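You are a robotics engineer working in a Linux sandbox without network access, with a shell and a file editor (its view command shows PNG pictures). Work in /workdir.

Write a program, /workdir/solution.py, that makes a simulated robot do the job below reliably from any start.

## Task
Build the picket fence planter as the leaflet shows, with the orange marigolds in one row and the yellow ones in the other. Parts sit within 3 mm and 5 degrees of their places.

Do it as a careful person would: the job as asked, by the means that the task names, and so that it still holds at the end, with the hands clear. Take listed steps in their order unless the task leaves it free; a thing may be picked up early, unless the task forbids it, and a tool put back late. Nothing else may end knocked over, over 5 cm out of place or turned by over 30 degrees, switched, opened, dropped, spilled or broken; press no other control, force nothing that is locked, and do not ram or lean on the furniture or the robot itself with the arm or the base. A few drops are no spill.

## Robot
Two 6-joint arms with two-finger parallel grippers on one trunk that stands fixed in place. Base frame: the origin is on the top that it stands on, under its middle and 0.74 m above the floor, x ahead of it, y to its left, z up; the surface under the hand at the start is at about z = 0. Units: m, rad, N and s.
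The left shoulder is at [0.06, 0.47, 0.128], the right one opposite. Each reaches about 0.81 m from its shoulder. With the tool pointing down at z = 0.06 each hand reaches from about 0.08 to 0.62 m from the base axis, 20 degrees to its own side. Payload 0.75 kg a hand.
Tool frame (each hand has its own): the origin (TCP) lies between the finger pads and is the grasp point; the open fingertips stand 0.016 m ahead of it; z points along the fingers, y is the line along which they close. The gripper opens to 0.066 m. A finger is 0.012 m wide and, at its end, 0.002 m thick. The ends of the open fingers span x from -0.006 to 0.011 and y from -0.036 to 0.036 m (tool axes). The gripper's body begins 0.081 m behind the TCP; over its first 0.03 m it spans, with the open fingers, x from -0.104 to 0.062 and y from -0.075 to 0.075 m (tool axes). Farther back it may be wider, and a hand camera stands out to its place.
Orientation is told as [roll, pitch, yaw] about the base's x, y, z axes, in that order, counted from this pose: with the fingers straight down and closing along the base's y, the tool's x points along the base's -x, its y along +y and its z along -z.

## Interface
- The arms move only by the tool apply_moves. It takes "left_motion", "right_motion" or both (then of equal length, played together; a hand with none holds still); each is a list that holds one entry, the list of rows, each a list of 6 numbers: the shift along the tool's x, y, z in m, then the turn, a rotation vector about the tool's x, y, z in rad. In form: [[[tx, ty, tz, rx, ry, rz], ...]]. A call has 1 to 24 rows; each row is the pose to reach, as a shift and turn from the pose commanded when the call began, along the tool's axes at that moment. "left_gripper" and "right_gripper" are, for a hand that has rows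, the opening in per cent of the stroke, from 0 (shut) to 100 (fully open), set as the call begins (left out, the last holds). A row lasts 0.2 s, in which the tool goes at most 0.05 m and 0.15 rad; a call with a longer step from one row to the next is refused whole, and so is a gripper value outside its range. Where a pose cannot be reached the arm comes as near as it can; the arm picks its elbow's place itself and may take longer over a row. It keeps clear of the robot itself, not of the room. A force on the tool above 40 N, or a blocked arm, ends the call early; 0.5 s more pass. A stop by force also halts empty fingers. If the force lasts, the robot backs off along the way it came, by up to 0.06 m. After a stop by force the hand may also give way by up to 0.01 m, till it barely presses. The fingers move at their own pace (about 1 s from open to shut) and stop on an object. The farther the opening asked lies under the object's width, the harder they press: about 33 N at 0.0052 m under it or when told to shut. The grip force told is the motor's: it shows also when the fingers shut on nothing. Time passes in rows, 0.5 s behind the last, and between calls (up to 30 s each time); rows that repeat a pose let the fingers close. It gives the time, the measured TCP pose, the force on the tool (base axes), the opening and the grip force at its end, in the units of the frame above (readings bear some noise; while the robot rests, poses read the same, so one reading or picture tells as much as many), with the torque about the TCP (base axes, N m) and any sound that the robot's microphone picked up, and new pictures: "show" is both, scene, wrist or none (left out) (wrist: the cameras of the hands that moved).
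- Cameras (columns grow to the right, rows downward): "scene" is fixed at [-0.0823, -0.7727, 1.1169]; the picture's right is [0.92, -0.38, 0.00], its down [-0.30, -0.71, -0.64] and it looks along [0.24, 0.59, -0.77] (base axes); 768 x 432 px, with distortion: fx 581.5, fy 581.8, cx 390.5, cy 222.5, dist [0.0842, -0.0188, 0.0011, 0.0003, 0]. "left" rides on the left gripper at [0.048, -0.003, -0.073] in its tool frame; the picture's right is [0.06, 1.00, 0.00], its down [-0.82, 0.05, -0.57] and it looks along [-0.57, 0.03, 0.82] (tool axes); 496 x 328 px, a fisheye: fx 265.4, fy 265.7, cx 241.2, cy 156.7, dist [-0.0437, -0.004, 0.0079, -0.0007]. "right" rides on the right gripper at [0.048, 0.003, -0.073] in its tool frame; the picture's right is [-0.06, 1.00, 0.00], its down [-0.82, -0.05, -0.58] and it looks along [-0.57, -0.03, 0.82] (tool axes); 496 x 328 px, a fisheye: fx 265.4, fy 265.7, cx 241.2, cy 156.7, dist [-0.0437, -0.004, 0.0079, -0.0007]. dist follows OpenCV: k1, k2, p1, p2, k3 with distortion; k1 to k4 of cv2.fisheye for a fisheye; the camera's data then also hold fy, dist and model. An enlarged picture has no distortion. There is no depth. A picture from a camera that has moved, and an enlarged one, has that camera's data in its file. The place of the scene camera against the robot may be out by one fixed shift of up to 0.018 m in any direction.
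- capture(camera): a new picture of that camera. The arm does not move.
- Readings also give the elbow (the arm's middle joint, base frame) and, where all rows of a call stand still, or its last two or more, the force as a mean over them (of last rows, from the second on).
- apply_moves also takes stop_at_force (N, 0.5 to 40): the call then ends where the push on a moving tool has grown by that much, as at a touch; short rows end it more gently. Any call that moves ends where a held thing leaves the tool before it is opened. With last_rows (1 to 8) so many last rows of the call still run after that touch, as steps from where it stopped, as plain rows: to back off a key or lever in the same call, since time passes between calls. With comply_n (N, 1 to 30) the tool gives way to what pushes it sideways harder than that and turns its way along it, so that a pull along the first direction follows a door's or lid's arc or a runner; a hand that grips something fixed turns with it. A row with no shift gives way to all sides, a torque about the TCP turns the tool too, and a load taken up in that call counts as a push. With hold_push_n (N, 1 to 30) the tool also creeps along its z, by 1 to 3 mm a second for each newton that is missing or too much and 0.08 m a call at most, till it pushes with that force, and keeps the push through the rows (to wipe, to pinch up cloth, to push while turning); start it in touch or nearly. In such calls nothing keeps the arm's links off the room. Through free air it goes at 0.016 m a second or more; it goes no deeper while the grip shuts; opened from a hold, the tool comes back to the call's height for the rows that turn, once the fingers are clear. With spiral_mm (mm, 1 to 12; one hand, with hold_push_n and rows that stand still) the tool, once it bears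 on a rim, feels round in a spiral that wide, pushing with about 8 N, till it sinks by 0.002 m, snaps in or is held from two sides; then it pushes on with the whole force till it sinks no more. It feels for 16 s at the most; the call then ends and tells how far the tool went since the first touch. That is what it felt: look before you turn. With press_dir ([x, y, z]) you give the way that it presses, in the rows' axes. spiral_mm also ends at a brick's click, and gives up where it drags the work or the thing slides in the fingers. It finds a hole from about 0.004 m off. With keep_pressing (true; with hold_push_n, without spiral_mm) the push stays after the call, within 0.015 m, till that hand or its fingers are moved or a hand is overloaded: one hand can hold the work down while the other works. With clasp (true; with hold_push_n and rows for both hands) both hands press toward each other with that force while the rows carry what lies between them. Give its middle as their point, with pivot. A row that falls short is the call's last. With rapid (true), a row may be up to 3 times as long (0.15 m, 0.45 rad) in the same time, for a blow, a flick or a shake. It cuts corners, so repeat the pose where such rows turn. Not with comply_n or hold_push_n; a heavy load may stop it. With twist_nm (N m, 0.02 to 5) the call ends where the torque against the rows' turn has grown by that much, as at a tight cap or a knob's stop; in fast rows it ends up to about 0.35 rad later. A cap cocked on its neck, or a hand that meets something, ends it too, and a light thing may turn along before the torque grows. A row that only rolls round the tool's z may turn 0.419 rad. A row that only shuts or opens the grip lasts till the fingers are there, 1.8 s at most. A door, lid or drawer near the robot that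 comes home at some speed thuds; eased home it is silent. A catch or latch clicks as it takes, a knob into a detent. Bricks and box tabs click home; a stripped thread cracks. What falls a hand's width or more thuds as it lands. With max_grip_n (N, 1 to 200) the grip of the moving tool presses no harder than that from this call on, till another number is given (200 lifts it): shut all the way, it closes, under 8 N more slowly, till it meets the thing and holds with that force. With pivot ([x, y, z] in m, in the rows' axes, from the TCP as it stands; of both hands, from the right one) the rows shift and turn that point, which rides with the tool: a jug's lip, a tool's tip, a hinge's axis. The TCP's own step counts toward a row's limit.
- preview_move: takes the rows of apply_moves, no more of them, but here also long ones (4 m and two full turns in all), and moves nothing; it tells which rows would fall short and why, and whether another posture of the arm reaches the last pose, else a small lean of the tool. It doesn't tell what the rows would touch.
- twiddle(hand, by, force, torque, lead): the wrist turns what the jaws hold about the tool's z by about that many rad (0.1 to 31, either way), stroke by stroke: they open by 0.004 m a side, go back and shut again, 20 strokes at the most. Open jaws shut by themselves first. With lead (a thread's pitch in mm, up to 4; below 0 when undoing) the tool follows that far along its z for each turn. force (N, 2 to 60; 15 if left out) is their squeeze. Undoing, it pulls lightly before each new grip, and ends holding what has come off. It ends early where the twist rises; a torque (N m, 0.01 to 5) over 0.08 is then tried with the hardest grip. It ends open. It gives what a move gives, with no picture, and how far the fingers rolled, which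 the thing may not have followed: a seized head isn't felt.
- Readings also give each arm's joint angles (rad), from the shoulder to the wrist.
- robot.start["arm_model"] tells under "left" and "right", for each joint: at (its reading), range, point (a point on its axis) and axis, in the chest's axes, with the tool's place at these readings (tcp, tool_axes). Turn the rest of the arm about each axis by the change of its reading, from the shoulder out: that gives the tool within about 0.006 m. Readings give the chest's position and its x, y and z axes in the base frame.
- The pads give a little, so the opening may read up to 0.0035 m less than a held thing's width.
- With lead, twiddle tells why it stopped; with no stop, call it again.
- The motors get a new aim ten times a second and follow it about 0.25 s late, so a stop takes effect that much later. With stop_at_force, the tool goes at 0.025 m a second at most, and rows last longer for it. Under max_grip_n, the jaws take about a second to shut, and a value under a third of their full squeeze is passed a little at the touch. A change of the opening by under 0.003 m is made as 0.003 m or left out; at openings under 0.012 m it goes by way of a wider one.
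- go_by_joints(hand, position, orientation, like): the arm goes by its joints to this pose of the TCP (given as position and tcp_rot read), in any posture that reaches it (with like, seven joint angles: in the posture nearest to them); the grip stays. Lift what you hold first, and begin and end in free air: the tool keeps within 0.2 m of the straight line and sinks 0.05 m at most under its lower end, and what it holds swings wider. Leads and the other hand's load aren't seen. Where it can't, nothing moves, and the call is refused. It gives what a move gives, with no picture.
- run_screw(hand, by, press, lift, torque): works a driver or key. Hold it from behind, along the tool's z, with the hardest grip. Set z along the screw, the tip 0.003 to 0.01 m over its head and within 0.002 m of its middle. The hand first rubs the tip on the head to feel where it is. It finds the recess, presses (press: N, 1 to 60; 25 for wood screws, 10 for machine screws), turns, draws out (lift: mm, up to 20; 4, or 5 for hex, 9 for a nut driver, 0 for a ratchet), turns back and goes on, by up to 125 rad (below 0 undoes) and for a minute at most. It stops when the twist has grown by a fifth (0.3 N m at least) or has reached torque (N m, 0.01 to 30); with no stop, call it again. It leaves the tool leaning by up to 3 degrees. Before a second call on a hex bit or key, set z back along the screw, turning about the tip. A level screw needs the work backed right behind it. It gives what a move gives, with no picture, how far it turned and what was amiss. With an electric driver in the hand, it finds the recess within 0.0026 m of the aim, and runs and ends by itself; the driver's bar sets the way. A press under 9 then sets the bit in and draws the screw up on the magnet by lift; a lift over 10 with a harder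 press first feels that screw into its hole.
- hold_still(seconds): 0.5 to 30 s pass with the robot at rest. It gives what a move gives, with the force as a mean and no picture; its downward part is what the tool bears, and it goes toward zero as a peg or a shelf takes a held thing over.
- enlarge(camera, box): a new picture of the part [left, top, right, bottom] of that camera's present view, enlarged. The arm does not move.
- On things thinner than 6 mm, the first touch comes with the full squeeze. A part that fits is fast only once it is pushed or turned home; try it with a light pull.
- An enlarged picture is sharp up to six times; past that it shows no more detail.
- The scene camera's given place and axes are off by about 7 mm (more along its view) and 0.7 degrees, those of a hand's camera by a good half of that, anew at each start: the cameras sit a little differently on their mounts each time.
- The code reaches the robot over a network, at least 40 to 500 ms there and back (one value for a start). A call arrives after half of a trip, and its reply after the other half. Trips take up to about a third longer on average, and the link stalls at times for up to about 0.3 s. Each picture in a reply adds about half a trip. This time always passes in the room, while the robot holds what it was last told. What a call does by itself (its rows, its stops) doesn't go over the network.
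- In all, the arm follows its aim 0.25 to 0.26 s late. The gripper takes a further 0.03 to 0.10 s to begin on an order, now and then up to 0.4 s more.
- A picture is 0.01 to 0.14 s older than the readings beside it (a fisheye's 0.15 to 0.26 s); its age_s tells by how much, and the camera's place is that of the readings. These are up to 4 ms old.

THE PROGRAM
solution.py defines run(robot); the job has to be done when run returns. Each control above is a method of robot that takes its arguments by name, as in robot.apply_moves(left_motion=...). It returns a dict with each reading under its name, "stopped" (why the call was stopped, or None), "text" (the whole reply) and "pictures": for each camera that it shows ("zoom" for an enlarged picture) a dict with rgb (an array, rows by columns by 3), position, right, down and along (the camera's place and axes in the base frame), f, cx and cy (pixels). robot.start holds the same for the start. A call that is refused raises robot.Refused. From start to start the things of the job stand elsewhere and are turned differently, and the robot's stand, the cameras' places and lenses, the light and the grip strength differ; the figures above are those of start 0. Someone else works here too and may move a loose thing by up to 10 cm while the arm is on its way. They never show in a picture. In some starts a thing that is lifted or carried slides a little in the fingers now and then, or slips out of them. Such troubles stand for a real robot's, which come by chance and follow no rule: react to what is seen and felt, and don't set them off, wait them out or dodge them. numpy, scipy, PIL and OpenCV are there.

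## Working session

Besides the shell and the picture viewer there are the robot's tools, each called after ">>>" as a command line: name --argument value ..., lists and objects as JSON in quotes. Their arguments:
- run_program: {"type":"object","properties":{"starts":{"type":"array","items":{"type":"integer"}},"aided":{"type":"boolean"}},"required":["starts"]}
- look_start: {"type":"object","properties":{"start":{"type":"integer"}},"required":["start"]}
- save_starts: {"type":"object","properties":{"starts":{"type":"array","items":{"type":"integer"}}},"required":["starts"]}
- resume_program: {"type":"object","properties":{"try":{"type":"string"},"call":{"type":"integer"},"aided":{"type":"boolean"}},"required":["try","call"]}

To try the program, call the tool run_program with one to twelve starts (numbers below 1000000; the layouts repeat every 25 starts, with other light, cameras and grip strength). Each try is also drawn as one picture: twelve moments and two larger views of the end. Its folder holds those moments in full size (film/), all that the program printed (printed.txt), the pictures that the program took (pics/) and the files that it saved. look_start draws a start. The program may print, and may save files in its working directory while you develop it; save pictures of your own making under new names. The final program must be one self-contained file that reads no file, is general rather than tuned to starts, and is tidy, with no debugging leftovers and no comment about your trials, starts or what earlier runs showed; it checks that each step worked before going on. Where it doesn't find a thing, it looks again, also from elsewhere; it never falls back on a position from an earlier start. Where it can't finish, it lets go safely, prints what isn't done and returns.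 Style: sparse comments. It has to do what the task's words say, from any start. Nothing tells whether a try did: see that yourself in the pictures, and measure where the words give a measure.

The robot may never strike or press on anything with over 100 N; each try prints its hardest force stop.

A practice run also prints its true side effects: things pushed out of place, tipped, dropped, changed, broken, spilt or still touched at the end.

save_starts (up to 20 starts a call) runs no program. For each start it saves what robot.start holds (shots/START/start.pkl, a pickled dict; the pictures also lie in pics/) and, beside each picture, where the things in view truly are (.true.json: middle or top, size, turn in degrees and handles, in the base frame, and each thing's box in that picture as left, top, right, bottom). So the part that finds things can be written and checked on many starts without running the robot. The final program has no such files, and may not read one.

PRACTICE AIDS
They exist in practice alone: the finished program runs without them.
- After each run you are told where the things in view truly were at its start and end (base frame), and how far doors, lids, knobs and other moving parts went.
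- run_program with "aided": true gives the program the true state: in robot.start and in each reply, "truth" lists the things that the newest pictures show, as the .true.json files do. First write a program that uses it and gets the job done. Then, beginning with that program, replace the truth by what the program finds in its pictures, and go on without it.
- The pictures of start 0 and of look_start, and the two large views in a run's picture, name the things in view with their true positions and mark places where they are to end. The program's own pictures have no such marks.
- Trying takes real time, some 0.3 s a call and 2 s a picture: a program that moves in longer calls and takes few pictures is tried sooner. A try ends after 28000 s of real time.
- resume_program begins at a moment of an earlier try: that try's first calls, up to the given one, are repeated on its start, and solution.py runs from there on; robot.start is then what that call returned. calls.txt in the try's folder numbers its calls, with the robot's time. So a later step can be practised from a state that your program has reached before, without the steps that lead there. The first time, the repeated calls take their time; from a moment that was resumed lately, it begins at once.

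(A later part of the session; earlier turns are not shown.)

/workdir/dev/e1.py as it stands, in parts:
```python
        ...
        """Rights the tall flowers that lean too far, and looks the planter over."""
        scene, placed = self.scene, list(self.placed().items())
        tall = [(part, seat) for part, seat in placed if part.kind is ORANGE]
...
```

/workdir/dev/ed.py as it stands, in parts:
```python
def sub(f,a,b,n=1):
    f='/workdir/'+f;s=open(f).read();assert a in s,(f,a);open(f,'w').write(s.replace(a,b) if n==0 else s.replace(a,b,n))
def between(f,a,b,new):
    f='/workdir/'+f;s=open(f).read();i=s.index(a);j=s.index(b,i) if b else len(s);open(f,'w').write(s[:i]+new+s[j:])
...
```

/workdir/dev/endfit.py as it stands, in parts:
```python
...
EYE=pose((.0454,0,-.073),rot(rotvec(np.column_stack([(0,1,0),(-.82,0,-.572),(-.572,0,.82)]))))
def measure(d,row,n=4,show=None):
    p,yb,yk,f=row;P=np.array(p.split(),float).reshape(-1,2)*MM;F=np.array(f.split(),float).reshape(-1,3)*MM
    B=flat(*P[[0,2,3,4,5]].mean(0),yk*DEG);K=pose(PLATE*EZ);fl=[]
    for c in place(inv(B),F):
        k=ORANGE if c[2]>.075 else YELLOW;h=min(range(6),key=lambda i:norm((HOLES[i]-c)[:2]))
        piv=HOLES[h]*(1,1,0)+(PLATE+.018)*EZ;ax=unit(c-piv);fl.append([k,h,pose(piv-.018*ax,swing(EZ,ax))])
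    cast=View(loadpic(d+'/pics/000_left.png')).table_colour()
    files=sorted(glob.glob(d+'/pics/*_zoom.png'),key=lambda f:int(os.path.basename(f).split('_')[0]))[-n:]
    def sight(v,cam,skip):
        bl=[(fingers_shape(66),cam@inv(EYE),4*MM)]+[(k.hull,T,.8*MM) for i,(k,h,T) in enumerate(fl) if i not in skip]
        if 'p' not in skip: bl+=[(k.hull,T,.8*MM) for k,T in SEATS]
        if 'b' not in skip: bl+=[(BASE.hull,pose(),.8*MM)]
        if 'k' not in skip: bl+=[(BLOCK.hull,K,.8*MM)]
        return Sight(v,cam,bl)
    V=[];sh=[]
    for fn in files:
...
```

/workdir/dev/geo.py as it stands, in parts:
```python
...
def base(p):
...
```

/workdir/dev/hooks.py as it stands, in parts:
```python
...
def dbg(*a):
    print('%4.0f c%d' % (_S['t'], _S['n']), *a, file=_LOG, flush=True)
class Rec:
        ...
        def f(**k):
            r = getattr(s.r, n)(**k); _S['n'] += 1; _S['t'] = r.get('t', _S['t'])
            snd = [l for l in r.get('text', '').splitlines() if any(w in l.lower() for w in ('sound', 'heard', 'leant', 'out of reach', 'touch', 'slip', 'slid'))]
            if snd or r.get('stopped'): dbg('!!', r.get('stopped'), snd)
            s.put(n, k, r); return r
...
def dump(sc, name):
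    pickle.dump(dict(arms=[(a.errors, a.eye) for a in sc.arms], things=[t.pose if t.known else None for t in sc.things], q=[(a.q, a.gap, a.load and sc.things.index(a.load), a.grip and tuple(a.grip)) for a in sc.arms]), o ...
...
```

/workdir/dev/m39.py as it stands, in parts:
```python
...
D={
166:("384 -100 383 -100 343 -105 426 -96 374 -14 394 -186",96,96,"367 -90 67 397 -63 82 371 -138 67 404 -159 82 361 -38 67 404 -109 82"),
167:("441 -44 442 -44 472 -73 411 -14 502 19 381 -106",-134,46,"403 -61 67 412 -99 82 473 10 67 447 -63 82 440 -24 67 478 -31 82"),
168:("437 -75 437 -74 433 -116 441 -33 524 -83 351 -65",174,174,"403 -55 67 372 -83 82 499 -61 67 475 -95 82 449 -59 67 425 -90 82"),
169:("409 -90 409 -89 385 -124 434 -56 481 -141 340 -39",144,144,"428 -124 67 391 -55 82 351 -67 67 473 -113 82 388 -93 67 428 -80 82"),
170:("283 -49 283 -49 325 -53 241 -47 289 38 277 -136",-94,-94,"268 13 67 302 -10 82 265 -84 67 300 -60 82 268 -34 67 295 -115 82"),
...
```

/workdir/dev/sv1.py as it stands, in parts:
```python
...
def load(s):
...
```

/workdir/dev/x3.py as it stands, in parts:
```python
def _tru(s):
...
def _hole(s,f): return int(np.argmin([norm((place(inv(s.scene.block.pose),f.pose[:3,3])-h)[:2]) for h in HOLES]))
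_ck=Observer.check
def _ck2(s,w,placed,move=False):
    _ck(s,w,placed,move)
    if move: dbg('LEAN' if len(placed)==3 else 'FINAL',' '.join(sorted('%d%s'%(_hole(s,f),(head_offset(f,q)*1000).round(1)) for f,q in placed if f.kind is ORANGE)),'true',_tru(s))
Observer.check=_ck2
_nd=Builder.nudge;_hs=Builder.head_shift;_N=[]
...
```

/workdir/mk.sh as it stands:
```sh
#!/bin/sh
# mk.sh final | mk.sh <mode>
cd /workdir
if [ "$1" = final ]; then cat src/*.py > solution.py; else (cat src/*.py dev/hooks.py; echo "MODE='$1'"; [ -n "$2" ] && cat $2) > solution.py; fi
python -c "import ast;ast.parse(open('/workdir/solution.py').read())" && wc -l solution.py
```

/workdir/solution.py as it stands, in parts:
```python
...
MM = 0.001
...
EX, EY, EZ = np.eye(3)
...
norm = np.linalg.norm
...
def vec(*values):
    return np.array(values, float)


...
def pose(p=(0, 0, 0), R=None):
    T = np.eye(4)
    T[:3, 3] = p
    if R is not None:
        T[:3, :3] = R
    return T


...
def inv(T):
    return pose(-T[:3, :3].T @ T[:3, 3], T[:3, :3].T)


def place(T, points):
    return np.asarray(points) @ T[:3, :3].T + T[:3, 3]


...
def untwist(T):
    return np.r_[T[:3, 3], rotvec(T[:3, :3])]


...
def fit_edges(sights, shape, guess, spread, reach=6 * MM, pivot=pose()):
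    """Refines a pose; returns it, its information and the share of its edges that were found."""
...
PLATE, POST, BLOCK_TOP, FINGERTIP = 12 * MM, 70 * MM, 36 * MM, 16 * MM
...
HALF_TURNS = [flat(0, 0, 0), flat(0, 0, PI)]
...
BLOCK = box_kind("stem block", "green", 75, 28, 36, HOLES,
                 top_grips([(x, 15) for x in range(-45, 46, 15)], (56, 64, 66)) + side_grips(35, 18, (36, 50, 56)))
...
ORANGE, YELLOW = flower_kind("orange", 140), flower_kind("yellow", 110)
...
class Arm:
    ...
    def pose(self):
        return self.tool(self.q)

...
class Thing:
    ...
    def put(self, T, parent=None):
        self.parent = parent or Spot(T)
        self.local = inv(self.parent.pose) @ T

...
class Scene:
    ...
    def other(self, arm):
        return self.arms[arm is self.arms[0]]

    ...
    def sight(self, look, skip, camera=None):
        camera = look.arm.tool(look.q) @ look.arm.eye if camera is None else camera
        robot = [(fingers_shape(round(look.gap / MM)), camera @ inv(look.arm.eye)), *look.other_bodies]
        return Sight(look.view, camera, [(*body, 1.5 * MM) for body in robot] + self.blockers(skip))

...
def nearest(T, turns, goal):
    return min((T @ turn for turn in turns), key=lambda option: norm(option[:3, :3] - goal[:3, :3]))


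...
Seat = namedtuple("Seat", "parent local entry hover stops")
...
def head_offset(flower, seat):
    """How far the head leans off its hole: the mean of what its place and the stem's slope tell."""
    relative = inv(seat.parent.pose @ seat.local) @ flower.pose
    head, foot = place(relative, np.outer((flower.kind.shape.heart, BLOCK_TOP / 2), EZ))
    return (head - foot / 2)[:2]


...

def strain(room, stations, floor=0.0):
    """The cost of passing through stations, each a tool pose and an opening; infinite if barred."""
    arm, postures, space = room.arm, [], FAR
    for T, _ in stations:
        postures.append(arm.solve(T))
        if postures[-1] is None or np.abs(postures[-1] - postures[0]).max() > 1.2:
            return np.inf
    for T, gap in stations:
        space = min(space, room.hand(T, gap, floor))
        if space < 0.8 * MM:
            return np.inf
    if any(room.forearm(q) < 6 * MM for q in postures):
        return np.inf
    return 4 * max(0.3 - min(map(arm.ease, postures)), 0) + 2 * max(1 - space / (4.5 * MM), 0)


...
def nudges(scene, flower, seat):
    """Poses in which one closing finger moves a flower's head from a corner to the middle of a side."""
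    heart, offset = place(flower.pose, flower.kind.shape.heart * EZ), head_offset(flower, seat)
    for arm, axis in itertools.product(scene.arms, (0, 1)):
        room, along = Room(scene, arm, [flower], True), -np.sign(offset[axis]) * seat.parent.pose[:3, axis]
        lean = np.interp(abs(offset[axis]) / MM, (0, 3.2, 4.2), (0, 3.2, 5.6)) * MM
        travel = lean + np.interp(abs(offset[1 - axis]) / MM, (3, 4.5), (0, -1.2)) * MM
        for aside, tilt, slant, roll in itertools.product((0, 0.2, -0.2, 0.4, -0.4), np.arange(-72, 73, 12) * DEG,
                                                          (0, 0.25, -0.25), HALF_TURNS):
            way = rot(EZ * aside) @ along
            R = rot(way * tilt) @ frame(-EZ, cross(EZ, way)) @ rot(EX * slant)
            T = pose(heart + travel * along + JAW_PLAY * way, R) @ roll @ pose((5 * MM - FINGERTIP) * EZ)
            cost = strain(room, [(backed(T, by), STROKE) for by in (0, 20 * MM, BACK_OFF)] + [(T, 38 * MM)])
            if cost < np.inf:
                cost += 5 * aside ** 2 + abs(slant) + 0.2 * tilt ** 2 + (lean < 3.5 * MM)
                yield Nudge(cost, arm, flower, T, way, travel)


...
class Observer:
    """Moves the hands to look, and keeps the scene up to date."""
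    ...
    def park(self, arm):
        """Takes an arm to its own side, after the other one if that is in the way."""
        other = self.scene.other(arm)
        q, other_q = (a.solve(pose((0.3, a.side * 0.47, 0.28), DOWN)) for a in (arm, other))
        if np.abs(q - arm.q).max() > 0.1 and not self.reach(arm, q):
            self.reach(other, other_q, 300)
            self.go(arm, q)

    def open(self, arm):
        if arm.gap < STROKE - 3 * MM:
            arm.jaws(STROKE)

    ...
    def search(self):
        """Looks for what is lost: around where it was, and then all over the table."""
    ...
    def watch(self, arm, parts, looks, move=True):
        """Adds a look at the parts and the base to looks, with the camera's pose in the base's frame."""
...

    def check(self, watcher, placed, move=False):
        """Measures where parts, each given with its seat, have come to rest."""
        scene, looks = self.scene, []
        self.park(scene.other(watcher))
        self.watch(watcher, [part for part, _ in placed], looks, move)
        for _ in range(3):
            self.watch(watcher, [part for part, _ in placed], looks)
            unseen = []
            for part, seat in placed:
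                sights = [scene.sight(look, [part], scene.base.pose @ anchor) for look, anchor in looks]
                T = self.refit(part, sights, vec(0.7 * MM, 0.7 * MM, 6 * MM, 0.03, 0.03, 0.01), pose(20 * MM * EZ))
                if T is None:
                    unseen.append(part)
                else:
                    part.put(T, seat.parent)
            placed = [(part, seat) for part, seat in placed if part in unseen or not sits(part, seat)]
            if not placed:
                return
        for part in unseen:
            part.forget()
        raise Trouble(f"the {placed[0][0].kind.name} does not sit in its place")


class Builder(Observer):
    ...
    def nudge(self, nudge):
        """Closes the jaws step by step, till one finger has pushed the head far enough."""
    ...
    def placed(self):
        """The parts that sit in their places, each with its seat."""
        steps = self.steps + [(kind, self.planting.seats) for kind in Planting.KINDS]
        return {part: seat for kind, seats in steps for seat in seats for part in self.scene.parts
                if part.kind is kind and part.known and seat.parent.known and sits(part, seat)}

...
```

```bash
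cd /workdir; grep -E "LEAN|NUDGE|SHIFT|STEP" runs/038_start16[0-3]/dbg.txt | cut -c1-220 | head -70; sed -n 1258,1303p solution.py
```

```text
runs/038_start160/dbg.txt:1437 c830 LEAN 3[-5.3 -6.6] 4[ 5.5 -7.1] 5[ 4.  -6.5] true None
runs/038_start160/dbg.txt:1470 c861 NUDGE 3 right cost 0.0 way [-0.  1.] by 3.8 [-0.   0.1  0.2  0.1  0.4  1.9  5.6  5.5] sh 0.78 fit077.jpg
runs/038_start160/dbg.txt:1477 c865 LEAN 3[-5.2 -1. ] 4[ 5.7 -7.4] 5[ 4.1 -6.5] true None
runs/038_start160/dbg.txt:1509 c895 NUDGE 4 right cost 0.0 way [-0.  1.] by 3.8 [0.1 0.1 0.3 1.3 3.1 5.7 5.7] sh 0.64 fit089.jpg
runs/038_start160/dbg.txt:1516 c899 LEAN 3[-5.  -2.3] 4[ 5.8 -2.9] 5[ 4.3 -7.2] true None
runs/038_start160/dbg.txt:1549 c930 NUDGE 5 right cost 0.0 way [-0.  1.] by 4.1 [-0.1 -0.   0.   0.   1.5  6.2  6.1] sh 0.60 fit101.jpg
runs/038_start160/dbg.txt:1559 c934 LEAN 3[-5.2 -1.7] 4[ 6.1 -1.8] 5[ 5.4 -0.2] true None
runs/038_start161/dbg.txt:1318 c745 LEAN 0[6.2 6. ] 1[-5.4 -5.5] 2[-5.6  6.1] true None
runs/038_start161/dbg.txt:1352 c777 NUDGE 0 right cost 0.0 way [-0. -1.] by 3.8 [0.2 0.2 0.2 0.2 0.2 1.3 5.  5.1] sh 0.70 fit070.jpg
runs/038_start161/dbg.txt:1364 c782 LEAN 0[6.1 0.8] 1[-5.4 -5.5] 2[-5.6  6.1] true None
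runs/038_start161/dbg.txt:1400 c813 NUDGE 1 right cost 0.0 way [0. 1.] by 3.8 [0.5 0.1 0.2 0.2 1.3 3.9 0. ] sh 0.83 fit082.jpg
runs/038_start161/dbg.txt:1412 c818 LEAN 0[6.1 0.8] 1[-5.4 -5.8] 2[-5.6  6.2] true None
runs/038_start161/dbg.txt:1448 c850 NUDGE 1 right cost 0.0 way [0. 1.] by 3.8 [-0.1 -0.1  0.  -0.   0.7  2.   5.5  5.3] sh 0.89 fit095.jpg
runs/038_start161/dbg.txt:1462 c855 LEAN 0[5.6 0. ] 1[-5.6  0.3] 2[-5.7  6.9] true None
runs/038_start161/dbg.txt:1499 c887 NUDGE 2 left cost 0.0 way [-0. -1.] by 3.8 [0.5 0.5 0.5 0.6 0.5 3.2 6.4 6.5] sh 0.89 fit108.jpg
runs/038_start161/dbg.txt:1511 c892 LEAN 0[ 5.9 -0.1] 1[-5.9 -0.5] 2[-5.8  0.9] true None
runs/038_start162/dbg.txt:1670 c808 LEAN 0[5.8 4.6] 1[-4.5 -5.9] 2[5.3 5.7] true None
runs/038_start162/dbg.txt:1710 c835 NUDGE 0 right cost 0.0 way [ 0. -1.] by 3.8 [0.1 0.3 0.2 0.3 0.3 4.6 4.7] sh 0.83 fit073.jpg
runs/038_start162/dbg.txt:1724 c840 LEAN 0[6.4 1.4] 1[-4.5 -5.8] 2[5.5 5.9] true None
runs/038_start162/dbg.txt:1768 c869 NUDGE 1 right cost 0.0 way [-0.  1.] by 3.8 [ 0.  -0.1 -0.2 -0.1  2.   6.6  6.6] sh 0.56 fit085.jpg
runs/038_start162/dbg.txt:1782 c874 LEAN 0[6.1 1.6] 1[-5.3  0.6] 2[5.7 5.8] true None
runs/038_start162/dbg.txt:1824 c906 NUDGE 2 right cost 0.0 way [ 0. -1.] by 3.8 [ 0.  -0.  -0.   0.6  0.7  2.6  6.6  6.6] sh 0.66 fit098.jpg
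runs/038_start162/dbg.txt:1837 c911 LEAN 0[6.2 1.4] 1[-5.5 -0.5] 2[ 5.4 -0.7] true None
runs/038_start163/dbg.txt:1560 c790 LEAN 0[-5.1  6.8] 1[5.5 5.9] 2[-5.3  5.4] true None
runs/038_start163/dbg.txt:1599 c817 NUDGE 0 right cost 0.0 way [-0. -1.] by 3.8 [-0.1  0.1 -0.1  0.6  1.7  5.6  5.7] sh 0.57 fit069.jpg
runs/038_start163/dbg.txt:1609 c821 LEAN 0[-5.   1.3] 1[5.4 6. ] 2[-5.4  5.4] true None
runs/038_start163/dbg.txt:1646 c848 NUDGE 1 right cost 0.0 way [-0. -1.] by 3.8 [-0.2 -0.3 -0.2 -0.2  1.6  5.5  5.6] sh 0.86 fit081.jpg
runs/038_start163/dbg.txt:1656 c852 LEAN 0[-4.8  1.9] 1[5.8 0.5] 2[-5.2  5.6] true None
runs/038_start163/dbg.txt:1695 c877 NUDGE 2 left cost 0.0 way [-0. -1.] by 3.8 [-0.1 -0.1 -0.1  4.   4. ] sh 0.90 fit091.jpg
runs/038_start163/dbg.txt:1703 c881 LEAN 0[-5.3  1.3] 1[5.7 0.3] 2[-4.9  1.2] true None
def gaze(arm, eye, target, radius, roll, aside):
    """The tool pose that shows a ball around the target as far above the fingertips as it can."""
    ahead, up = unit(target - eye), np.clip(0.6 - radius / norm(target - eye), 0.08, 0.3)
    return pose(eye, frame(ahead, cross(EZ, ahead)) @ rot(EZ * roll) @ rot(EY * aside) @ rot(EX * -up)) @ inv(arm.eye)


def vantages(scene, arm, groups, skip, earlier, distance):
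    """Postures that have each group of points in sight, at an angle to the earlier looks; best first."""
    groups = [group[::1 + len(group) // 50] for group in groups]
    points, room = np.vstack(groups), Room(scene, arm)
    weights = np.concatenate([np.full(len(group), weight / len(group)) for group, weight in zip(groups, (3, 2))])
    target, radius = (points.min(axis=0) + points.max(axis=0)) / 2, 0.4 * norm(np.ptp(points, axis=0))
    blockers = [(shape, T, 3 * MM) for shape, T, *_ in scene.blockers(skip) + scene.other(arm).bodies()]
    before = [unit((look.arm.tool(look.q) @ look.arm.eye)[:3, 3] - target) for look in earlier]
    extents, axes = np.linalg.eigh(np.cov(groups[0].T) + MM ** 2 * np.eye(3))
    options = []
    for yaw, rise, stretch in itertools.product(np.arange(24) * PI / 12, np.arange(20, 86, 13) * DEG, (0.8, 1, 1.25, 1.6)):
        out = heading(yaw) * np.cos(rise) + EZ * np.sin(rise)
        eye = target + out * distance * stretch
        postures = (arm.solve(gaze(arm, eye, target, radius, roll, aside), 0.12)
                    for roll, aside in ((0, 0), (0.7, 0), (-0.7, 0), (0, 0.4), (0, -0.4), (1.5, 0), (-1.5, 0)))
        q = next((q for q in postures if q is not None), None) if norm(eye - arm.chain.shoulder) < 0.73 else None
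        if q is not None:
            tool = arm.tool(q)
            seen = in_sight(Sight(arm.lens, tool @ arm.eye, [(fingers_shape(66), tool, MM)] + blockers), points)
            fresh = min([np.arccos(np.clip(out @ b, -1, 1)) for b in before] + [1.0])
            along = (out @ axes) ** 2
            broadside = np.sqrt(1 - along @ extents / extents.sum()) + 2 * min(np.sqrt(along @ (extents[0] / extents)), 0.5)
            merit = weights @ seen + 1.5 * fresh + broadside - abs(np.log(stretch)) - 0.05 * norm(q - arm.q)
            options.append((merit + rng.normal() * 0.05, q))
    options.sort(key=lambda option: -option[0])
    return (q for _, q in options if room.posture(q) > 25 * MM)


# ---------------------------------------------------------------- choosing grips

Seat = namedtuple("Seat", "parent local entry hover stops")
Placing = namedtuple("Placing", "cost seat local stop")
Pick = namedtuple("Pick", "cost arm part grip turn")
Meeting = namedtuple("Meeting", "cost q grip turn")
Nudge = namedtuple("Nudge", "cost arm flower pose way travel")
NO_WAY = Placing(np.inf, None, None, None)
BACK_OFF = 50 * MM
HAND_OVER = 2.5
JAW_PLAY, JAW_STEP = 3 * MM, 3.2 * MM
```

```bash
cd /workdir; sed -n 700,796p solution.py; python - <<'E'
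import glob,re
for d in sorted(glob.glob('/workdir/runs/038_start*')):
    g=[]
    for l in open(d+'/dbg.txt'):
        if ' LEAN' in l: g=[]
        m=re.search(r'jaws -> \w+ gap ([\d.]+)',l)
        if m: g.append(m[1])
        if ' NUDGE' in l: print(d[-3:],' '.join(g),'|',re.findall(r'\[(.*?)\]',l)[1])
E
```

```text
        q = self.chain.inverse(self.undo[0] @ T @ self.undo[1]) - self.offsets
        return q if self.ease(q) > ease else None

    def play(self, postures, **options):
        poses = [self.chain.forward(q) for q in postures]
        for first in range(0, len(poses), 24):
            batch = poses[first:first + 24]
            rows = [untwist(inv(self.command) @ T).tolist() for T in batch]
            reply = self.call("apply_moves", **{self.name + "_motion": [rows]}, **options)
            self.command = batch[-1]
            if reply["stopped"] or "out of reach" in reply["text"]:
                self.command, self.adrift = self.reading, True
                raise Trouble(f"the {self.name} arm stopped: {reply['stopped'] or 'out of reach'}")

    def follow(self, corners, pace=1.0, rest=0):
        postures = [self.chain.inverse(self.command)]
        for corner in corners:
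            count, longest = 1, 1
            while longest >= 1:
                count = int(np.ceil(count * longest))
                line = np.linspace(postures[-1], corner, count + 1)
                poses = [self.chain.forward(q) for q in line]
                steps = np.array([untwist(inv(a) @ b) for a, b in zip(poses, poses[1:])])
                longest = max(norm(steps[:, :3], axis=1).max() / 0.045, norm(steps[:, 3:], axis=1).max() / 0.14,
                              np.abs(line[1] - line[0]).max() / 0.2) / pace
            postures += list(line[1:])
        self.play(postures[1:] + postures[-1:] * rest)

    def travel(self, route):
        """Follows a route; a rising shoulder lags, so it is given a lead."""
        aims = [self.q + self.trim] + [q + self.TRIM for q in route]
        leads = [self.LEAD * (b[1] < a[1]) for a, b in zip([self.q] + route, route)]
        self.trim, self.haven = self.TRIM, None
        self.follow([q + lead for k, lead in enumerate(leads) for q in aims[k:k + 2]], 0.75 if self.load else 1.0, rest=1)
        self.haven = self.pose

    def realign(self):
        """After a stop the commanded pose is not known; a move to a stated pose sets it again."""
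        angles = Rotation.from_matrix(self.command[:3, :3] @ DOWN).as_euler("xyz")
        reply = self.call("go_by_joints", hand=self.name, position=self.command[:3, 3].tolist(),
                          orientation=angles.tolist(), like=self.joints)
        self.adrift = bool(reply["stopped"])

    def steer(self, T, free=True):
        """A short move that leans against the joints' friction, which it learns in free air."""
        goal, before = self.solve(T, ease=0.0), self.q
        if goal is None:
            raise Trouble(f"the {self.name} arm cannot reach on")
        aim = goal + self.trim + np.clip((goal - before) * self.EAGER, -self.friction[0], self.friction[1])
        self.follow([aim], 0.3, int(norm(T[:3, 3] - self.pose[:3, 3]) > 8 * MM))
        most = 0.008 if free else 0.004
        self.trim = np.clip(self.trim + np.clip(0.5 * (aim - self.q - self.windup - self.trim), -most, most), -0.06, 0.06)
        for joint in (1, 2) * free:
            way = np.sign(goal[joint] - before[joint])
            excess = np.clip(way * self.windup[joint], 0.003, 0.03) - self.friction[int(way > 0), joint]
            if excess > 0 or way * (self.q - before)[joint] > 0.005:
                self.friction[int(way > 0), joint] += 0.25 * excess

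    @property
    def presses(self):
        return self.windup[1] > 0.055

    def miss(self, T, points):
        return place(self.pose, points) - place(T, points)

    def settle(self, T, points=(FINGERTIP * EZ,), within=1.0 * MM, tries=6, free=True):
        for _ in range(tries):
            if norm(self.miss(T, points) * (1, 1, 0.4), axis=1).max() < within:
                break
            self.steer(T, free)

    def glide(self, T, step=12 * MM, start=None, free=True):
        start = self.pose if start is None else start
        count = int(np.ceil(norm(T[:3, 3] - start[:3, 3]) / step))
        for k in range(count):
            self.steer(blend(start, T, (k + 1) / count), free)

    def approach(self, T):
        self.settle(backed(T, 30 * MM), within=1.5 * MM, tries=3)
        self.glide(T, 10 * MM, backed(T, 30 * MM))
        self.settle(T, tries=4)
        self.relax()

    def withdraw(self, T):
        self.haven = T
        self.glide(T, free=False)

    def relax(self):
        self.follow([self.q + self.trim])

    def jaws(self, opening, force=200):
        options = {self.name + "_gripper": float(np.clip(100 * opening / STROKE, 0, 100)), "max_grip_n": force}
        self.play([self.chain.inverse(self.command)] * (1 if opening else 3), **options)

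    def holds(self, grip):
        return 0.7 * grip.width - 2.2 * MM < self.gap < 1.2 * grip.width + 2 * MM

156 60.0 56.1 51.9 51.0 48.0 44.1 39.9 66.0 | 0.1 0.3 0.4 0.6 3.1 3.1 6.1 6.4
156 60.0 56.1 51.9 51.0 47.1 42.6 39.6 65.7 | 0.1 0.1 0.  0.1 1.7 3.5 6.5 6.6
157 60.1 56.1 53.1 48.8 45.9 41.9 41.9 38.0 66.0 | -0.  -0.  -0.1 -0.1  1.1  3.7  3.8  6.4  6.5
157 60.1 56.1 52.1 47.9 47.9 44.9 66.0 | -0.   0.  -0.3  1.1  1.2  4.5  4.6
157 59.1 55.1 55.1 51.2 46.9 42.9 38.9 66.0 | 0.  0.1 0.2 0.3 0.7 3.4 6.3 6.4
158 66.0 59.8 57.0 53.0 49.0 45.9 42.8 66.0 | -0.1  0.2  0.   0.8  2.   6.9  6.8
158 58.9 54.9 53.9 49.9 46.8 42.8 66.0 | 0.3 0.3 0.3 0.3 3.1 6.7 6.7
158 60.1 56.1 52.1 51.2 47.1 43.1 66.0 | -0.6 -0.4 -0.5  0.   0.3  3.9  3.9
159 60.0 56.0 51.9 51.0 47.0 42.9 40.0 66.1 | -0.  -0.1  0.  -0.  -0.1  1.6  5.   4.9
159 58.6 54.5 53.6 49.6 45.5 44.7 65.5 |  0.  -0.1 -0.  -0.   1.9  6.5  6.4
160 60.4 56.4 52.4 48.4 47.4 43.4 39.4 66.0 | -0.   0.1  0.2  0.1  0.4  1.9  5.6  5.5
160 60.4 56.4 52.4 48.4 44.4 44.4 66.0 | 0.1 0.1 0.3 1.3 3.1 5.7 5.7
160 60.0 56.0 52.0 51.0 47.0 43.0 66.0 | -0.1 -0.   0.   0.   1.5  6.2  6.1
161 58.9 55.0 55.0 51.0 46.9 43.0 39.0 66.0 | 0.2 0.2 0.2 0.2 0.2 1.3 5.  5.1
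161 58.9 55.0 55.0 51.0 46.9 43.9 66.0 | 0.5 0.1 0.2 0.2 1.3 3.9 0. 
161 58.9 55.0 55.0 51.0 46.9 43.9 40.9 66.0 | -0.1 -0.1  0.  -0.   0.7  2.   5.5  5.3
161 66.0 60.0 55.9 52.0 51.0 46.9 43.0 39.0 66.0 | 0.5 0.5 0.5 0.6 0.5 3.2 6.4 6.5
162 60.2 56.2 52.3 48.2 48.2 44.2 66.0 | 0.1 0.3 0.2 0.3 0.3 4.6 4.7
162 60.1 56.0 52.0 51.0 47.1 43.0 66.0 |  0.  -0.1 -0.2 -0.1  2.   6.6  6.6
162 60.2 56.2 52.3 48.2 48.2 44.2 40.2 66.0 |  0.  -0.  -0.   0.6  0.7  2.6  6.6  6.6
163 58.5 57.7 53.5 49.6 46.5 42.6 65.5 | -0.1  0.1 -0.1  0.6  1.7  5.6  5.7
163 58.5 57.7 53.5 49.6 45.6 44.5 65.5 | -0.2 -0.3 -0.2 -0.2  1.6  5.5  5.6
163 59.9 56.0 52.1 51.0 66.1 | -0.1 -0.1 -0.1  4.   4. 
164 61.0 57.1 53.0 49.0 45.1 45.1 41.0 66.0 |  0.   0.1 -0.  -0.1  1.7  1.9  6.6  6.6
164 59.0 55.0 54.0 49.9 47.0 43.0 66.0 | 0.5 0.4 0.3 0.1 2.2 4.  4.1
165 60.0 55.9 52.1 50.9 47.0 43.0 66.0 | 0.2 0.3 0.3 0.3 0.3 4.3 4.3
165 60.0 55.9 52.1 48.0 48.0 42.2 39.4 66.0 | 0.  0.3 0.3 0.8 0.8 3.6 7.6 7.6
165 60.0 55.9 52.1 48.0 48.0 43.9 40.1 66.0 |  0.1  0.   0.  -0.  -0.   1.4  6.3  6.4
```

```bash
cd /workdir/dev; sed -i 's/def measure(d,row,n=4,show=None):/def measure(d,row,n=slice(-4,None),show=None):/; s/\[0\]))\[-n:\]/[0]))[n]/' endfit.py; cat > pairs.py <<'E'
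from endfit import *
from m39 import D
for s in map(int,sys.argv[1:]):
    d='/workdir/runs/039_start%d'%s
    pickle.dump([measure(d,D[s],n) for n in (slice(-4,-2),slice(-2,None))],open('/tmp/pr%d.pkl'%s,'wb'))
E
(timeout 560 python pairs.py 177 167 168 169 170 171 & timeout 560 python pairs.py 166 172 173 174 175 176; wait); python - <<'E'
import pickle,numpy as np
np.set_printoptions(precision=2,suppress=True,linewidth=200)
for w in (0,.25,.5,1):
    Dm=[];M=[]
    for s in range(166,178):
        a,b=pickle.load(open('/tmp/pr%d.pkl'%s,'rb'))
        for p,q in zip(a[0],b[0]):
            if p['o']:
                h=[o['piv']*(1-w)+np.radians(o['slope'])*108.5 for o in (p,q)];k=np.abs(h[0]+h[1]).argmax()
                Dm.append((h[0]-h[1])[[k,1-k]]);M+=[abs(h[0][k]),abs(h[1][k])]
    print('foot weight',w,'repeat sd (main, sideways)',np.std(Dm,0)/2**.5,'worst',np.abs(Dm).max(0),'main %.2f sd %.2f'%(np.mean(M),np.std(M)))
for s in range(166,178):
    a,b=pickle.load(open('/tmp/pr%d.pkl'%s,'rb'));print(s,a[2][[0,1,5]],'%.2f'%a[3],b[2][[0,1,5]],'%.2f'%b[3])
E
```

```text
foot weight 0 repeat sd (main, sideways) [0.43 0.55] worst [1.31 2.35] main 5.49 sd 0.59
foot weight 0.25 repeat sd (main, sideways) [0.44 0.61] worst [1.48 2.71] main 5.48 sd 0.60
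foot weight 0.5 repeat sd (main, sideways) [0.5  0.71] worst [1.69 3.08] main 5.47 sd 0.66
foot weight 1 repeat sd (main, sideways) [0.71 0.99] worst [2.17 3.81] main 5.44 sd 0.87
166 [0.41 0.88 0.62] 0.74 [0.34 1.82 9.09] 0.62
167 [ 0.05 -0.27 -3.82] 0.77 [ 0.09 -0.33 -3.61] 0.89
168 [-0.01 -0.4   9.45] 0.67 [-0.03 -0.56  9.62] 0.77
169 [ 0.54 -0.61 -5.08] 0.89 [ 0.47 -0.87 -6.72] 0.60
170 [-0.31  0.31  5.6 ] 0.75 [-0.66  0.61  3.05] 0.60
171 [0.24 0.95 6.59] 0.68 [0.18 0.53 0.91] 0.74
172 [ 1.15 -1.16  1.66] 0.70 [ 0.8  -0.5  -0.09] 0.68
173 [  0.64   0.13 -16.35] 0.73 [  0.66  -0.12 -14.39] 0.54
174 [-0.83 -0.24 13.59] 0.80 [-0.72 -0.46 11.15] 0.76
175 [-0.4  -0.74  6.12] 0.76 [-0.31 -1.    3.38] 0.68
176 [-0.94  0.73 -3.47] 0.67 [ -2.37   0.23 -12.32] 0.88
177 [-0.88 -0.94  1.97] 0.69 [-0.92 -0.85  0.91] 0.84
```

```bash
cd /workdir; cat dev/mkx.py | cut -c1-250; cat dev/ed.py; grep -n "move=True\|\.check(\|cornered\|head_offset\|nudged" src/*.py; tail -2 runs/038_start163/calls.txt runs/038_start157/calls.txt 2>/dev/null || (tail -n 2 runs/038_start163/calls.txt; tail -n 2 runs/038_start157/calls.txt; tail -n 2 runs/038_start160/calls.txt); diff <(head -n 36 dev/x9.py) dev/x3.py && echo x3-is-head
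```

```text
import base64,sys
# mkx.py RUN_startN : dev/x9.py resumes at the start of finish()
d='/workdir/runs/'+sys.argv[1]
b=base64.b64encode(open(d+'/end.pkl','rb').read()).decode()
open('/workdir/dev/x9.py','w').write(open('/workdir/dev/x3.py').read()+"""
import base64
_BLOB="%s"
def run(robot):
    robot.start['pictures']={c:robot.capture(camera=c)['pictures'][c] for c in ('left','right')}
    b=Builder(Rec(robot));sc=b.scene;S=pickle.loads(base64.b64decode(_BLOB));b.calibrated=True
    Scene.adjust=lambda *a:None
    for a,(e,eye) in zip(sc.arms,S['arms']): a.eye=eye;a.calibrate(e)
    for t,T in zip(sc.things,S['things']):
        if T is not None: t.put(T)
    for a in sc.arms: a.command=a.reading;a.realign()
    try: b.advance()
    except Exception: print(traceback.format_exc()[-500:])
    b.leave()
"""%b)
print([l.split()[1] for l in open(d+'/dbg.txt') if 'SEATED yellow' in l][-1])
def sub(f,a,b,n=1):
    f='/workdir/'+f;s=open(f).read();assert a in s,(f,a);open(f,'w').write(s.replace(a,b) if n==0 else s.replace(a,b,n))
def between(f,a,b,new):
    f='/workdir/'+f;s=open(f).read();i=s.index(a);j=s.index(b,i) if b else len(s);open(f,'w').write(s[:i]+new+s[j:])
A,B,C,D,E,F,G,H,K='src/a_geom.py src/b_vision.py src/c_parts.py src/d_arm.py src/e_scene.py src/f_motion.py src/g_plan.py src/h_job.py dev/hooks.py'.split()
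src/g_plan.py:22:def head_offset(flower, seat):
src/g_plan.py:29:def cornered(flower, seat, nudged):
src/g_plan.py:31:    offset = np.abs(head_offset(flower, seat))
src/g_plan.py:32:    return offset.min() > (3 if flower in nudged else 1.7) * MM and norm(offset) > 5.3 * MM
src/g_plan.py:198:    heart, offset = place(flower.pose, flower.kind.shape.heart * EZ), head_offset(flower, seat)
src/h_job.py:198:    def watch(self, arm, parts, looks, move=True):
src/h_job.py:358:        self.check(watcher, [(part, seat)])
src/h_job.py:401:        scene, placed, nudged = self.scene, list(self.placed().items()), set()
src/h_job.py:404:        self.check(watcher, tall, move=True)
src/h_job.py:406:            options = [nudge for pair in tall if cornered(*pair, nudged) for nudge in nudges(scene, *pair)]
src/h_job.py:411:            nudged.add(nudge.flower)
src/h_job.py:412:            self.check(nudge.arm, tall, move=True)
src/h_job.py:413:        if any(cornered(*pair, nudged) for pair in tall):
src/h_job.py:415:        self.check(watcher, [pair for pair in placed if scene.block not in pair], move=True)
892 1737.8 s enlarge
893 1742.3 s apply_moves
920 1628.9 s apply_moves
921 1631.4 s apply_moves
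938 1567.2 s enlarge
939 1573.0 s apply_moves
36d35
< 
```

```bash
cd /workdir/dev; diff -r ../src ../old/src10 && python - <<'E'
from ed import *
between(G,'def head_offset','def strain','''def head_offset(flower, seat):
    return place(inv(seat.parent.pose @ seat.local) @ flower.pose, flower.kind.shape.heart * EZ)[:2]


def cornered(flower, seat, leeway):
    """A tall flower that leans into a corner of its square hole stands too far from its place."""
    return np.abs(head_offset(flower, seat)).min() > leeway


''')
sub(G,'(lean < 3.5 * MM)','(abs(offset[1 - axis]) < 3.5 * MM)')
between(H,'    def check(self','            unseen = []','''    def measure_block(self, looks):
        """The stem block has some play between the ribs of the base."""
        scene = self.scene
        seat = Seat(scene.base, pose(PLATE * EZ), 0, 0, ())
        sights = [scene.sight(look, [scene.block], scene.base.pose @ anchor) for look, anchor in looks]
        centred = nearest(scene.base.pose @ seat.local, HALF_TURNS, scene.block.pose)
        fit = fit_edges(sights, BLOCK.shape, centred, vec(0.6 * MM, 0.6 * MM, 0.1 * MM, 5e-4, 5e-4, 0.008), 2 * MM)
        feet = BLOCK.hull.feet
        if fit.share > 0.4 and norm(place(fit.pose, feet) - place(centred, feet), axis=1).max() < 2.4 * MM:
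            scene.block.put(fit.pose, scene.base)

    def check(self, watcher, placed, thorough=False):
        """Measures where parts, each given with its seat, have come to rest."""
        scene, looks = self.scene, []
        self.park(scene.other(watcher))
        for _ in range(3 if thorough else 1):
            self.watch(watcher, [part for part, _ in placed], looks, move=thorough)
        for _ in range(3):
            self.watch(watcher, [part for part, _ in placed], looks)
            if thorough:
                self.measure_block(looks)
''')
sub(H,'''        seat = Seat(scene.base, pose(PLATE * EZ), 0, 0, ())
''','')
sub(H,'scene.base.pose @ seat.local, HALF_TURNS','scene.base.pose @ pose(PLATE * EZ), HALF_TURNS')
sub(H,'scene, placed, nudged = self.scene, list(self.placed().items()), set()','scene, placed = self.scene, list(self.placed().items())')
sub(H,'cornered(*pair, nudged) for nudge','cornered(*pair, 1.8 * MM) for nudge')
sub(H,'cornered(*pair, nudged)','cornered(*pair, 3 * MM)')
sub(H,'            nudged.add(nudge.flower)\n','')
sub(H,'tall, move=True)','tall, thorough=True)',0)
sub(H,'not in pair], move=True)','not in pair], thorough=True)')
between('dev/x3.py','def _ck2','Observer.check=_ck2','''def _ck2(s,w,placed,thorough=False):
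    _ck(s,w,placed,thorough)
    if thorough: dbg('LEAN' if len(placed)==3 else 'FINAL',' '.join(sorted('%d%s'%(_hole(s,f),(head_offset(f,q)*1000).round(1)) for f,q in placed if f.kind is ORANGE)),'true',_tru(s))
_mb=Observer.measure_block
def _mb2(s,l):
    _mb(s,l);f=_S['fits'][-1];u=lambda T:(untwist(nearest(inv(s.scene.base.pose)@T,HALF_TURNS,pose()))*1000).round(1)
    dbg('  BLOCK sh %.2f n %d'%(f.share,f.count),u(f.pose),'' if np.allclose(f.pose,s.scene.block.pose) else 'REJECTED')
Observer.measure_block=_mb2
''')
E
cd ..; diff -r old/src10 src; python dev/mkx.py 038_start160; ./mk.sh full dev/x9.py; grep -n "^MODE" runs/038_start160/solution.py
```

```text
diff -r old/src10/g_plan.py src/g_plan.py
23,26c23
<     """How far the head leans off its hole: the mean of what its place and the stem's slope tell."""
<     relative = inv(seat.parent.pose @ seat.local) @ flower.pose
<     head, foot = place(relative, np.outer((flower.kind.shape.heart, BLOCK_TOP / 2), EZ))
<     return (head - foot / 2)[:2]
---
>     return place(inv(seat.parent.pose @ seat.local) @ flower.pose, flower.kind.shape.heart * EZ)[:2]
29c26
< def cornered(flower, seat, nudged):
---
> def cornered(flower, seat, leeway):
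31,32c28
<     offset = np.abs(head_offset(flower, seat))
<     return offset.min() > (3 if flower in nudged else 1.7) * MM and norm(offset) > 5.3 * MM
---
>     return np.abs(head_offset(flower, seat)).min() > leeway
210c206
<                 cost += 5 * aside ** 2 + abs(slant) + 0.2 * tilt ** 2 + (lean < 3.5 * MM)
---
>                 cost += 5 * aside ** 2 + abs(slant) + 0.2 * tilt ** 2 + (abs(offset[1 - axis]) < 3.5 * MM)
diff -r old/src10/h_job.py src/h_job.py
224c224,234
<     def check(self, watcher, placed, move=False):
---
>     def measure_block(self, looks):
>         """The stem block has some play between the ribs of the base."""
>         scene = self.scene
>         sights = [scene.sight(look, [scene.block], scene.base.pose @ anchor) for look, anchor in looks]
>         centred = nearest(scene.base.pose @ pose(PLATE * EZ), HALF_TURNS, scene.block.pose)
>         fit = fit_edges(sights, BLOCK.shape, centred, vec(0.6 * MM, 0.6 * MM, 0.1 * MM, 5e-4, 5e-4, 0.008), 2 * MM)
>         feet = BLOCK.hull.feet
>         if fit.share > 0.4 and norm(place(fit.pose, feet) - place(centred, feet), axis=1).max() < 2.4 * MM:
>             scene.block.put(fit.pose, scene.base)
> 
>     def check(self, watcher, placed, thorough=False):
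228c238,239
<         self.watch(watcher, [part for part, _ in placed], looks, move)
---
>         for _ in range(3 if thorough else 1):
>             self.watch(watcher, [part for part, _ in placed], looks, move=thorough)
230a242,243
>             if thorough:
>                 self.measure_block(looks)
401c414
<         scene, placed, nudged = self.scene, list(self.placed().items()), set()
---
>         scene, placed = self.scene, list(self.placed().items())
404c417
<         self.check(watcher, tall, move=True)
---
>         self.check(watcher, tall, thorough=True)
406c419
<             options = [nudge for pair in tall if cornered(*pair, nudged) for nudge in nudges(scene, *pair)]
---
>             options = [nudge for pair in tall if cornered(*pair, 1.8 * MM) for nudge in nudges(scene, *pair)]
411,413c424,425
<             nudged.add(nudge.flower)
<             self.check(nudge.arm, tall, move=True)
<         if any(cornered(*pair, nudged) for pair in tall):
---
>             self.check(nudge.arm, tall, thorough=True)
>         if any(cornered(*pair, 3 * MM) for pair in tall):
415c427
<         self.check(watcher, [pair for pair in placed if scene.block not in pair], move=True)
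---
>         self.check(watcher, [pair for pair in placed if scene.block not in pair], thorough=True)
c826
2224 solution.py
2159:MODE='full'
```

>>> resume_program --try "038_start160" --call 826

```text
start 160: the program ran to its end; ended at 1632 s after 140 calls; force stops 0; side effects: none; picture: runs/040_start160/film.png
truly, at the start (base frame, m): planter base middle [0.435, -0.122, 0.035], turned 155.0 degrees; stem block middle [0.258, -0.097, 0.018], turned 81.0 degrees; long fence panel middle [0.322, 0.21, 0.043], turned -90.0 degrees; long fence panel middle [0.378, 0.21, 0.043], turned -90.0 degrees; short fence panel middle [0.3, -0.42, 0.043], turned -77.0 degrees; short fence panel middle [0.355, -0.407, 0.043], turned -77.0 degrees; plastic marigold middle [0.133, -0.222, 0.011], turned -79.0 degrees; plastic marigold middle [0.21, 0.214, 0.01], turned 179.0 degrees; plastic marigold middle [0.609, 0.235, 0.011], turned -68.0 degrees; plastic marigold middle [0.105, -0.124, 0.011], turned -114.0 degrees; plastic marigold middle [0.198, -0.353, 0.011], turned -97.0 degrees; plastic marigold middle [0.471, -0.332, 0.011], turned 178.0 degrees; flower stand middle [0.295, 0.065, 0.02], turned 0.0 degrees; flower stand middle [0.295, -0.265, 0.02], turned 0.0 degrees; long panel holder middle [0.35, 0.21, 0.01], turned -90.0 degrees; short panel holder middle [0.327, -0.414, 0.01], turned -77.0 degrees
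truly, at the end (base frame, m): planter base middle [0.432, -0.11, 0.035], turned 156.0 degrees; stem block middle [0.433, -0.11, 0.03], turned -24.0 degrees; long fence panel middle [0.414, -0.149, 0.047], turned 156.0 degrees; long fence panel middle [0.449, -0.072, 0.047], turned -24.0 degrees; short fence panel middle [0.512, -0.145, 0.047], turned -114.0 degrees; short fence panel middle [0.353, -0.074, 0.047], turned 66.0 degrees; plastic marigold middle [0.496, -0.117, 0.067], turned -155.0 degrees; plastic marigold middle [0.417, -0.122, 0.082], turned -24.0 degrees; plastic marigold middle [0.407, -0.081, 0.067], turned -3.0 degrees; plastic marigold middle [0.462, -0.142, 0.082], turned 173.0 degrees; plastic marigold middle [0.452, -0.102, 0.067], turned -106.0 degrees; plastic marigold middle [0.366, -0.1, 0.082], turned 50.0 degrees; short panel holder middle [0.33, -0.413, 0.01], turned -77.0 degrees; flower stand middle [0.295, -0.265, 0.02], turned 0.0 degrees; long panel holder middle [0.348, 0.21, 0.01], turned -90.0 degrees
```

```bash
cd /workdir; cat runs/040_start160/printed.txt; grep -E "LEAN|NUDGE|BLOCK|FINAL|TROUBLE" runs/040_start160/dbg.txt | cut -c1-200
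```

```text
1447 c10   BLOCK sh 0.65 n 183 [ 0.8 -0.  12.1  0.   0.  -3.1] 
1447 c10 LEAN 3[-5.  -6.2] 4[ 5.5 -6.5] 5[ 4.  -5.6] true None
1479 c39 NUDGE 3 right cost 0.0 way [-0.  1.] by 4.4 [0.2 0.2 0.2 0.3 0.7 4.9 5. ] sh 0.75 fit012.jpg
1502 c48   BLOCK sh 0.78 n 269 [ 0.8  0.1 12.  -0.   0.1 -4.3] 
1502 c48 LEAN 3[-5.7 -0.8] 4[ 5.2 -5.9] 5[ 4.1 -5. ] true None
1531 c77 NUDGE 4 right cost 0.0 way [-0.  1.] by 4.4 [ 0.1 -0.3 -0.1 -0.1  1.3  4.8  5.1] sh 0.67 fit024.jpg
1548 c85   BLOCK sh 0.77 n 160 [ 0.9  0.1 12.   0.   0.1 -3.1] 
1548 c85 LEAN 3[-5.5 -1.5] 4[ 5.2 -1.1] 5[ 3.7 -5.8] true None
1578 c117 NUDGE 5 right cost 0.0 way [-0.  1.] by 5.0 [ 0.  -0.1  0.  -0.   0.3  4.4  4.3  4.4  4.4] sh 0.68 fit038.jpg
1594 c125   BLOCK sh 0.77 n 170 [ 0.8  0.1 12.1  0.1  0.1 -3.5] 
1594 c125 LEAN 3[-5.2 -1.5] 4[ 5.7 -1.5] 5[ 5.2 -1.3] true None
1611 c133   BLOCK sh 0.71 n 222 [ 0.8  0.1 12.  -0.   0.1 -2.7] 
1623 c136   BLOCK sh 0.75 n 241 [ 0.9  0.1 11.9 -0.   0.1 -3.6] 
1623 c136 FINAL 3[-5.5 -0.8] 4[ 4.7 -0.5] 5[ 3.6 -0.1] true None
```

```bash
cd /workdir; ./mk.sh full dev/x3.py
```

```text
2210 solution.py
```

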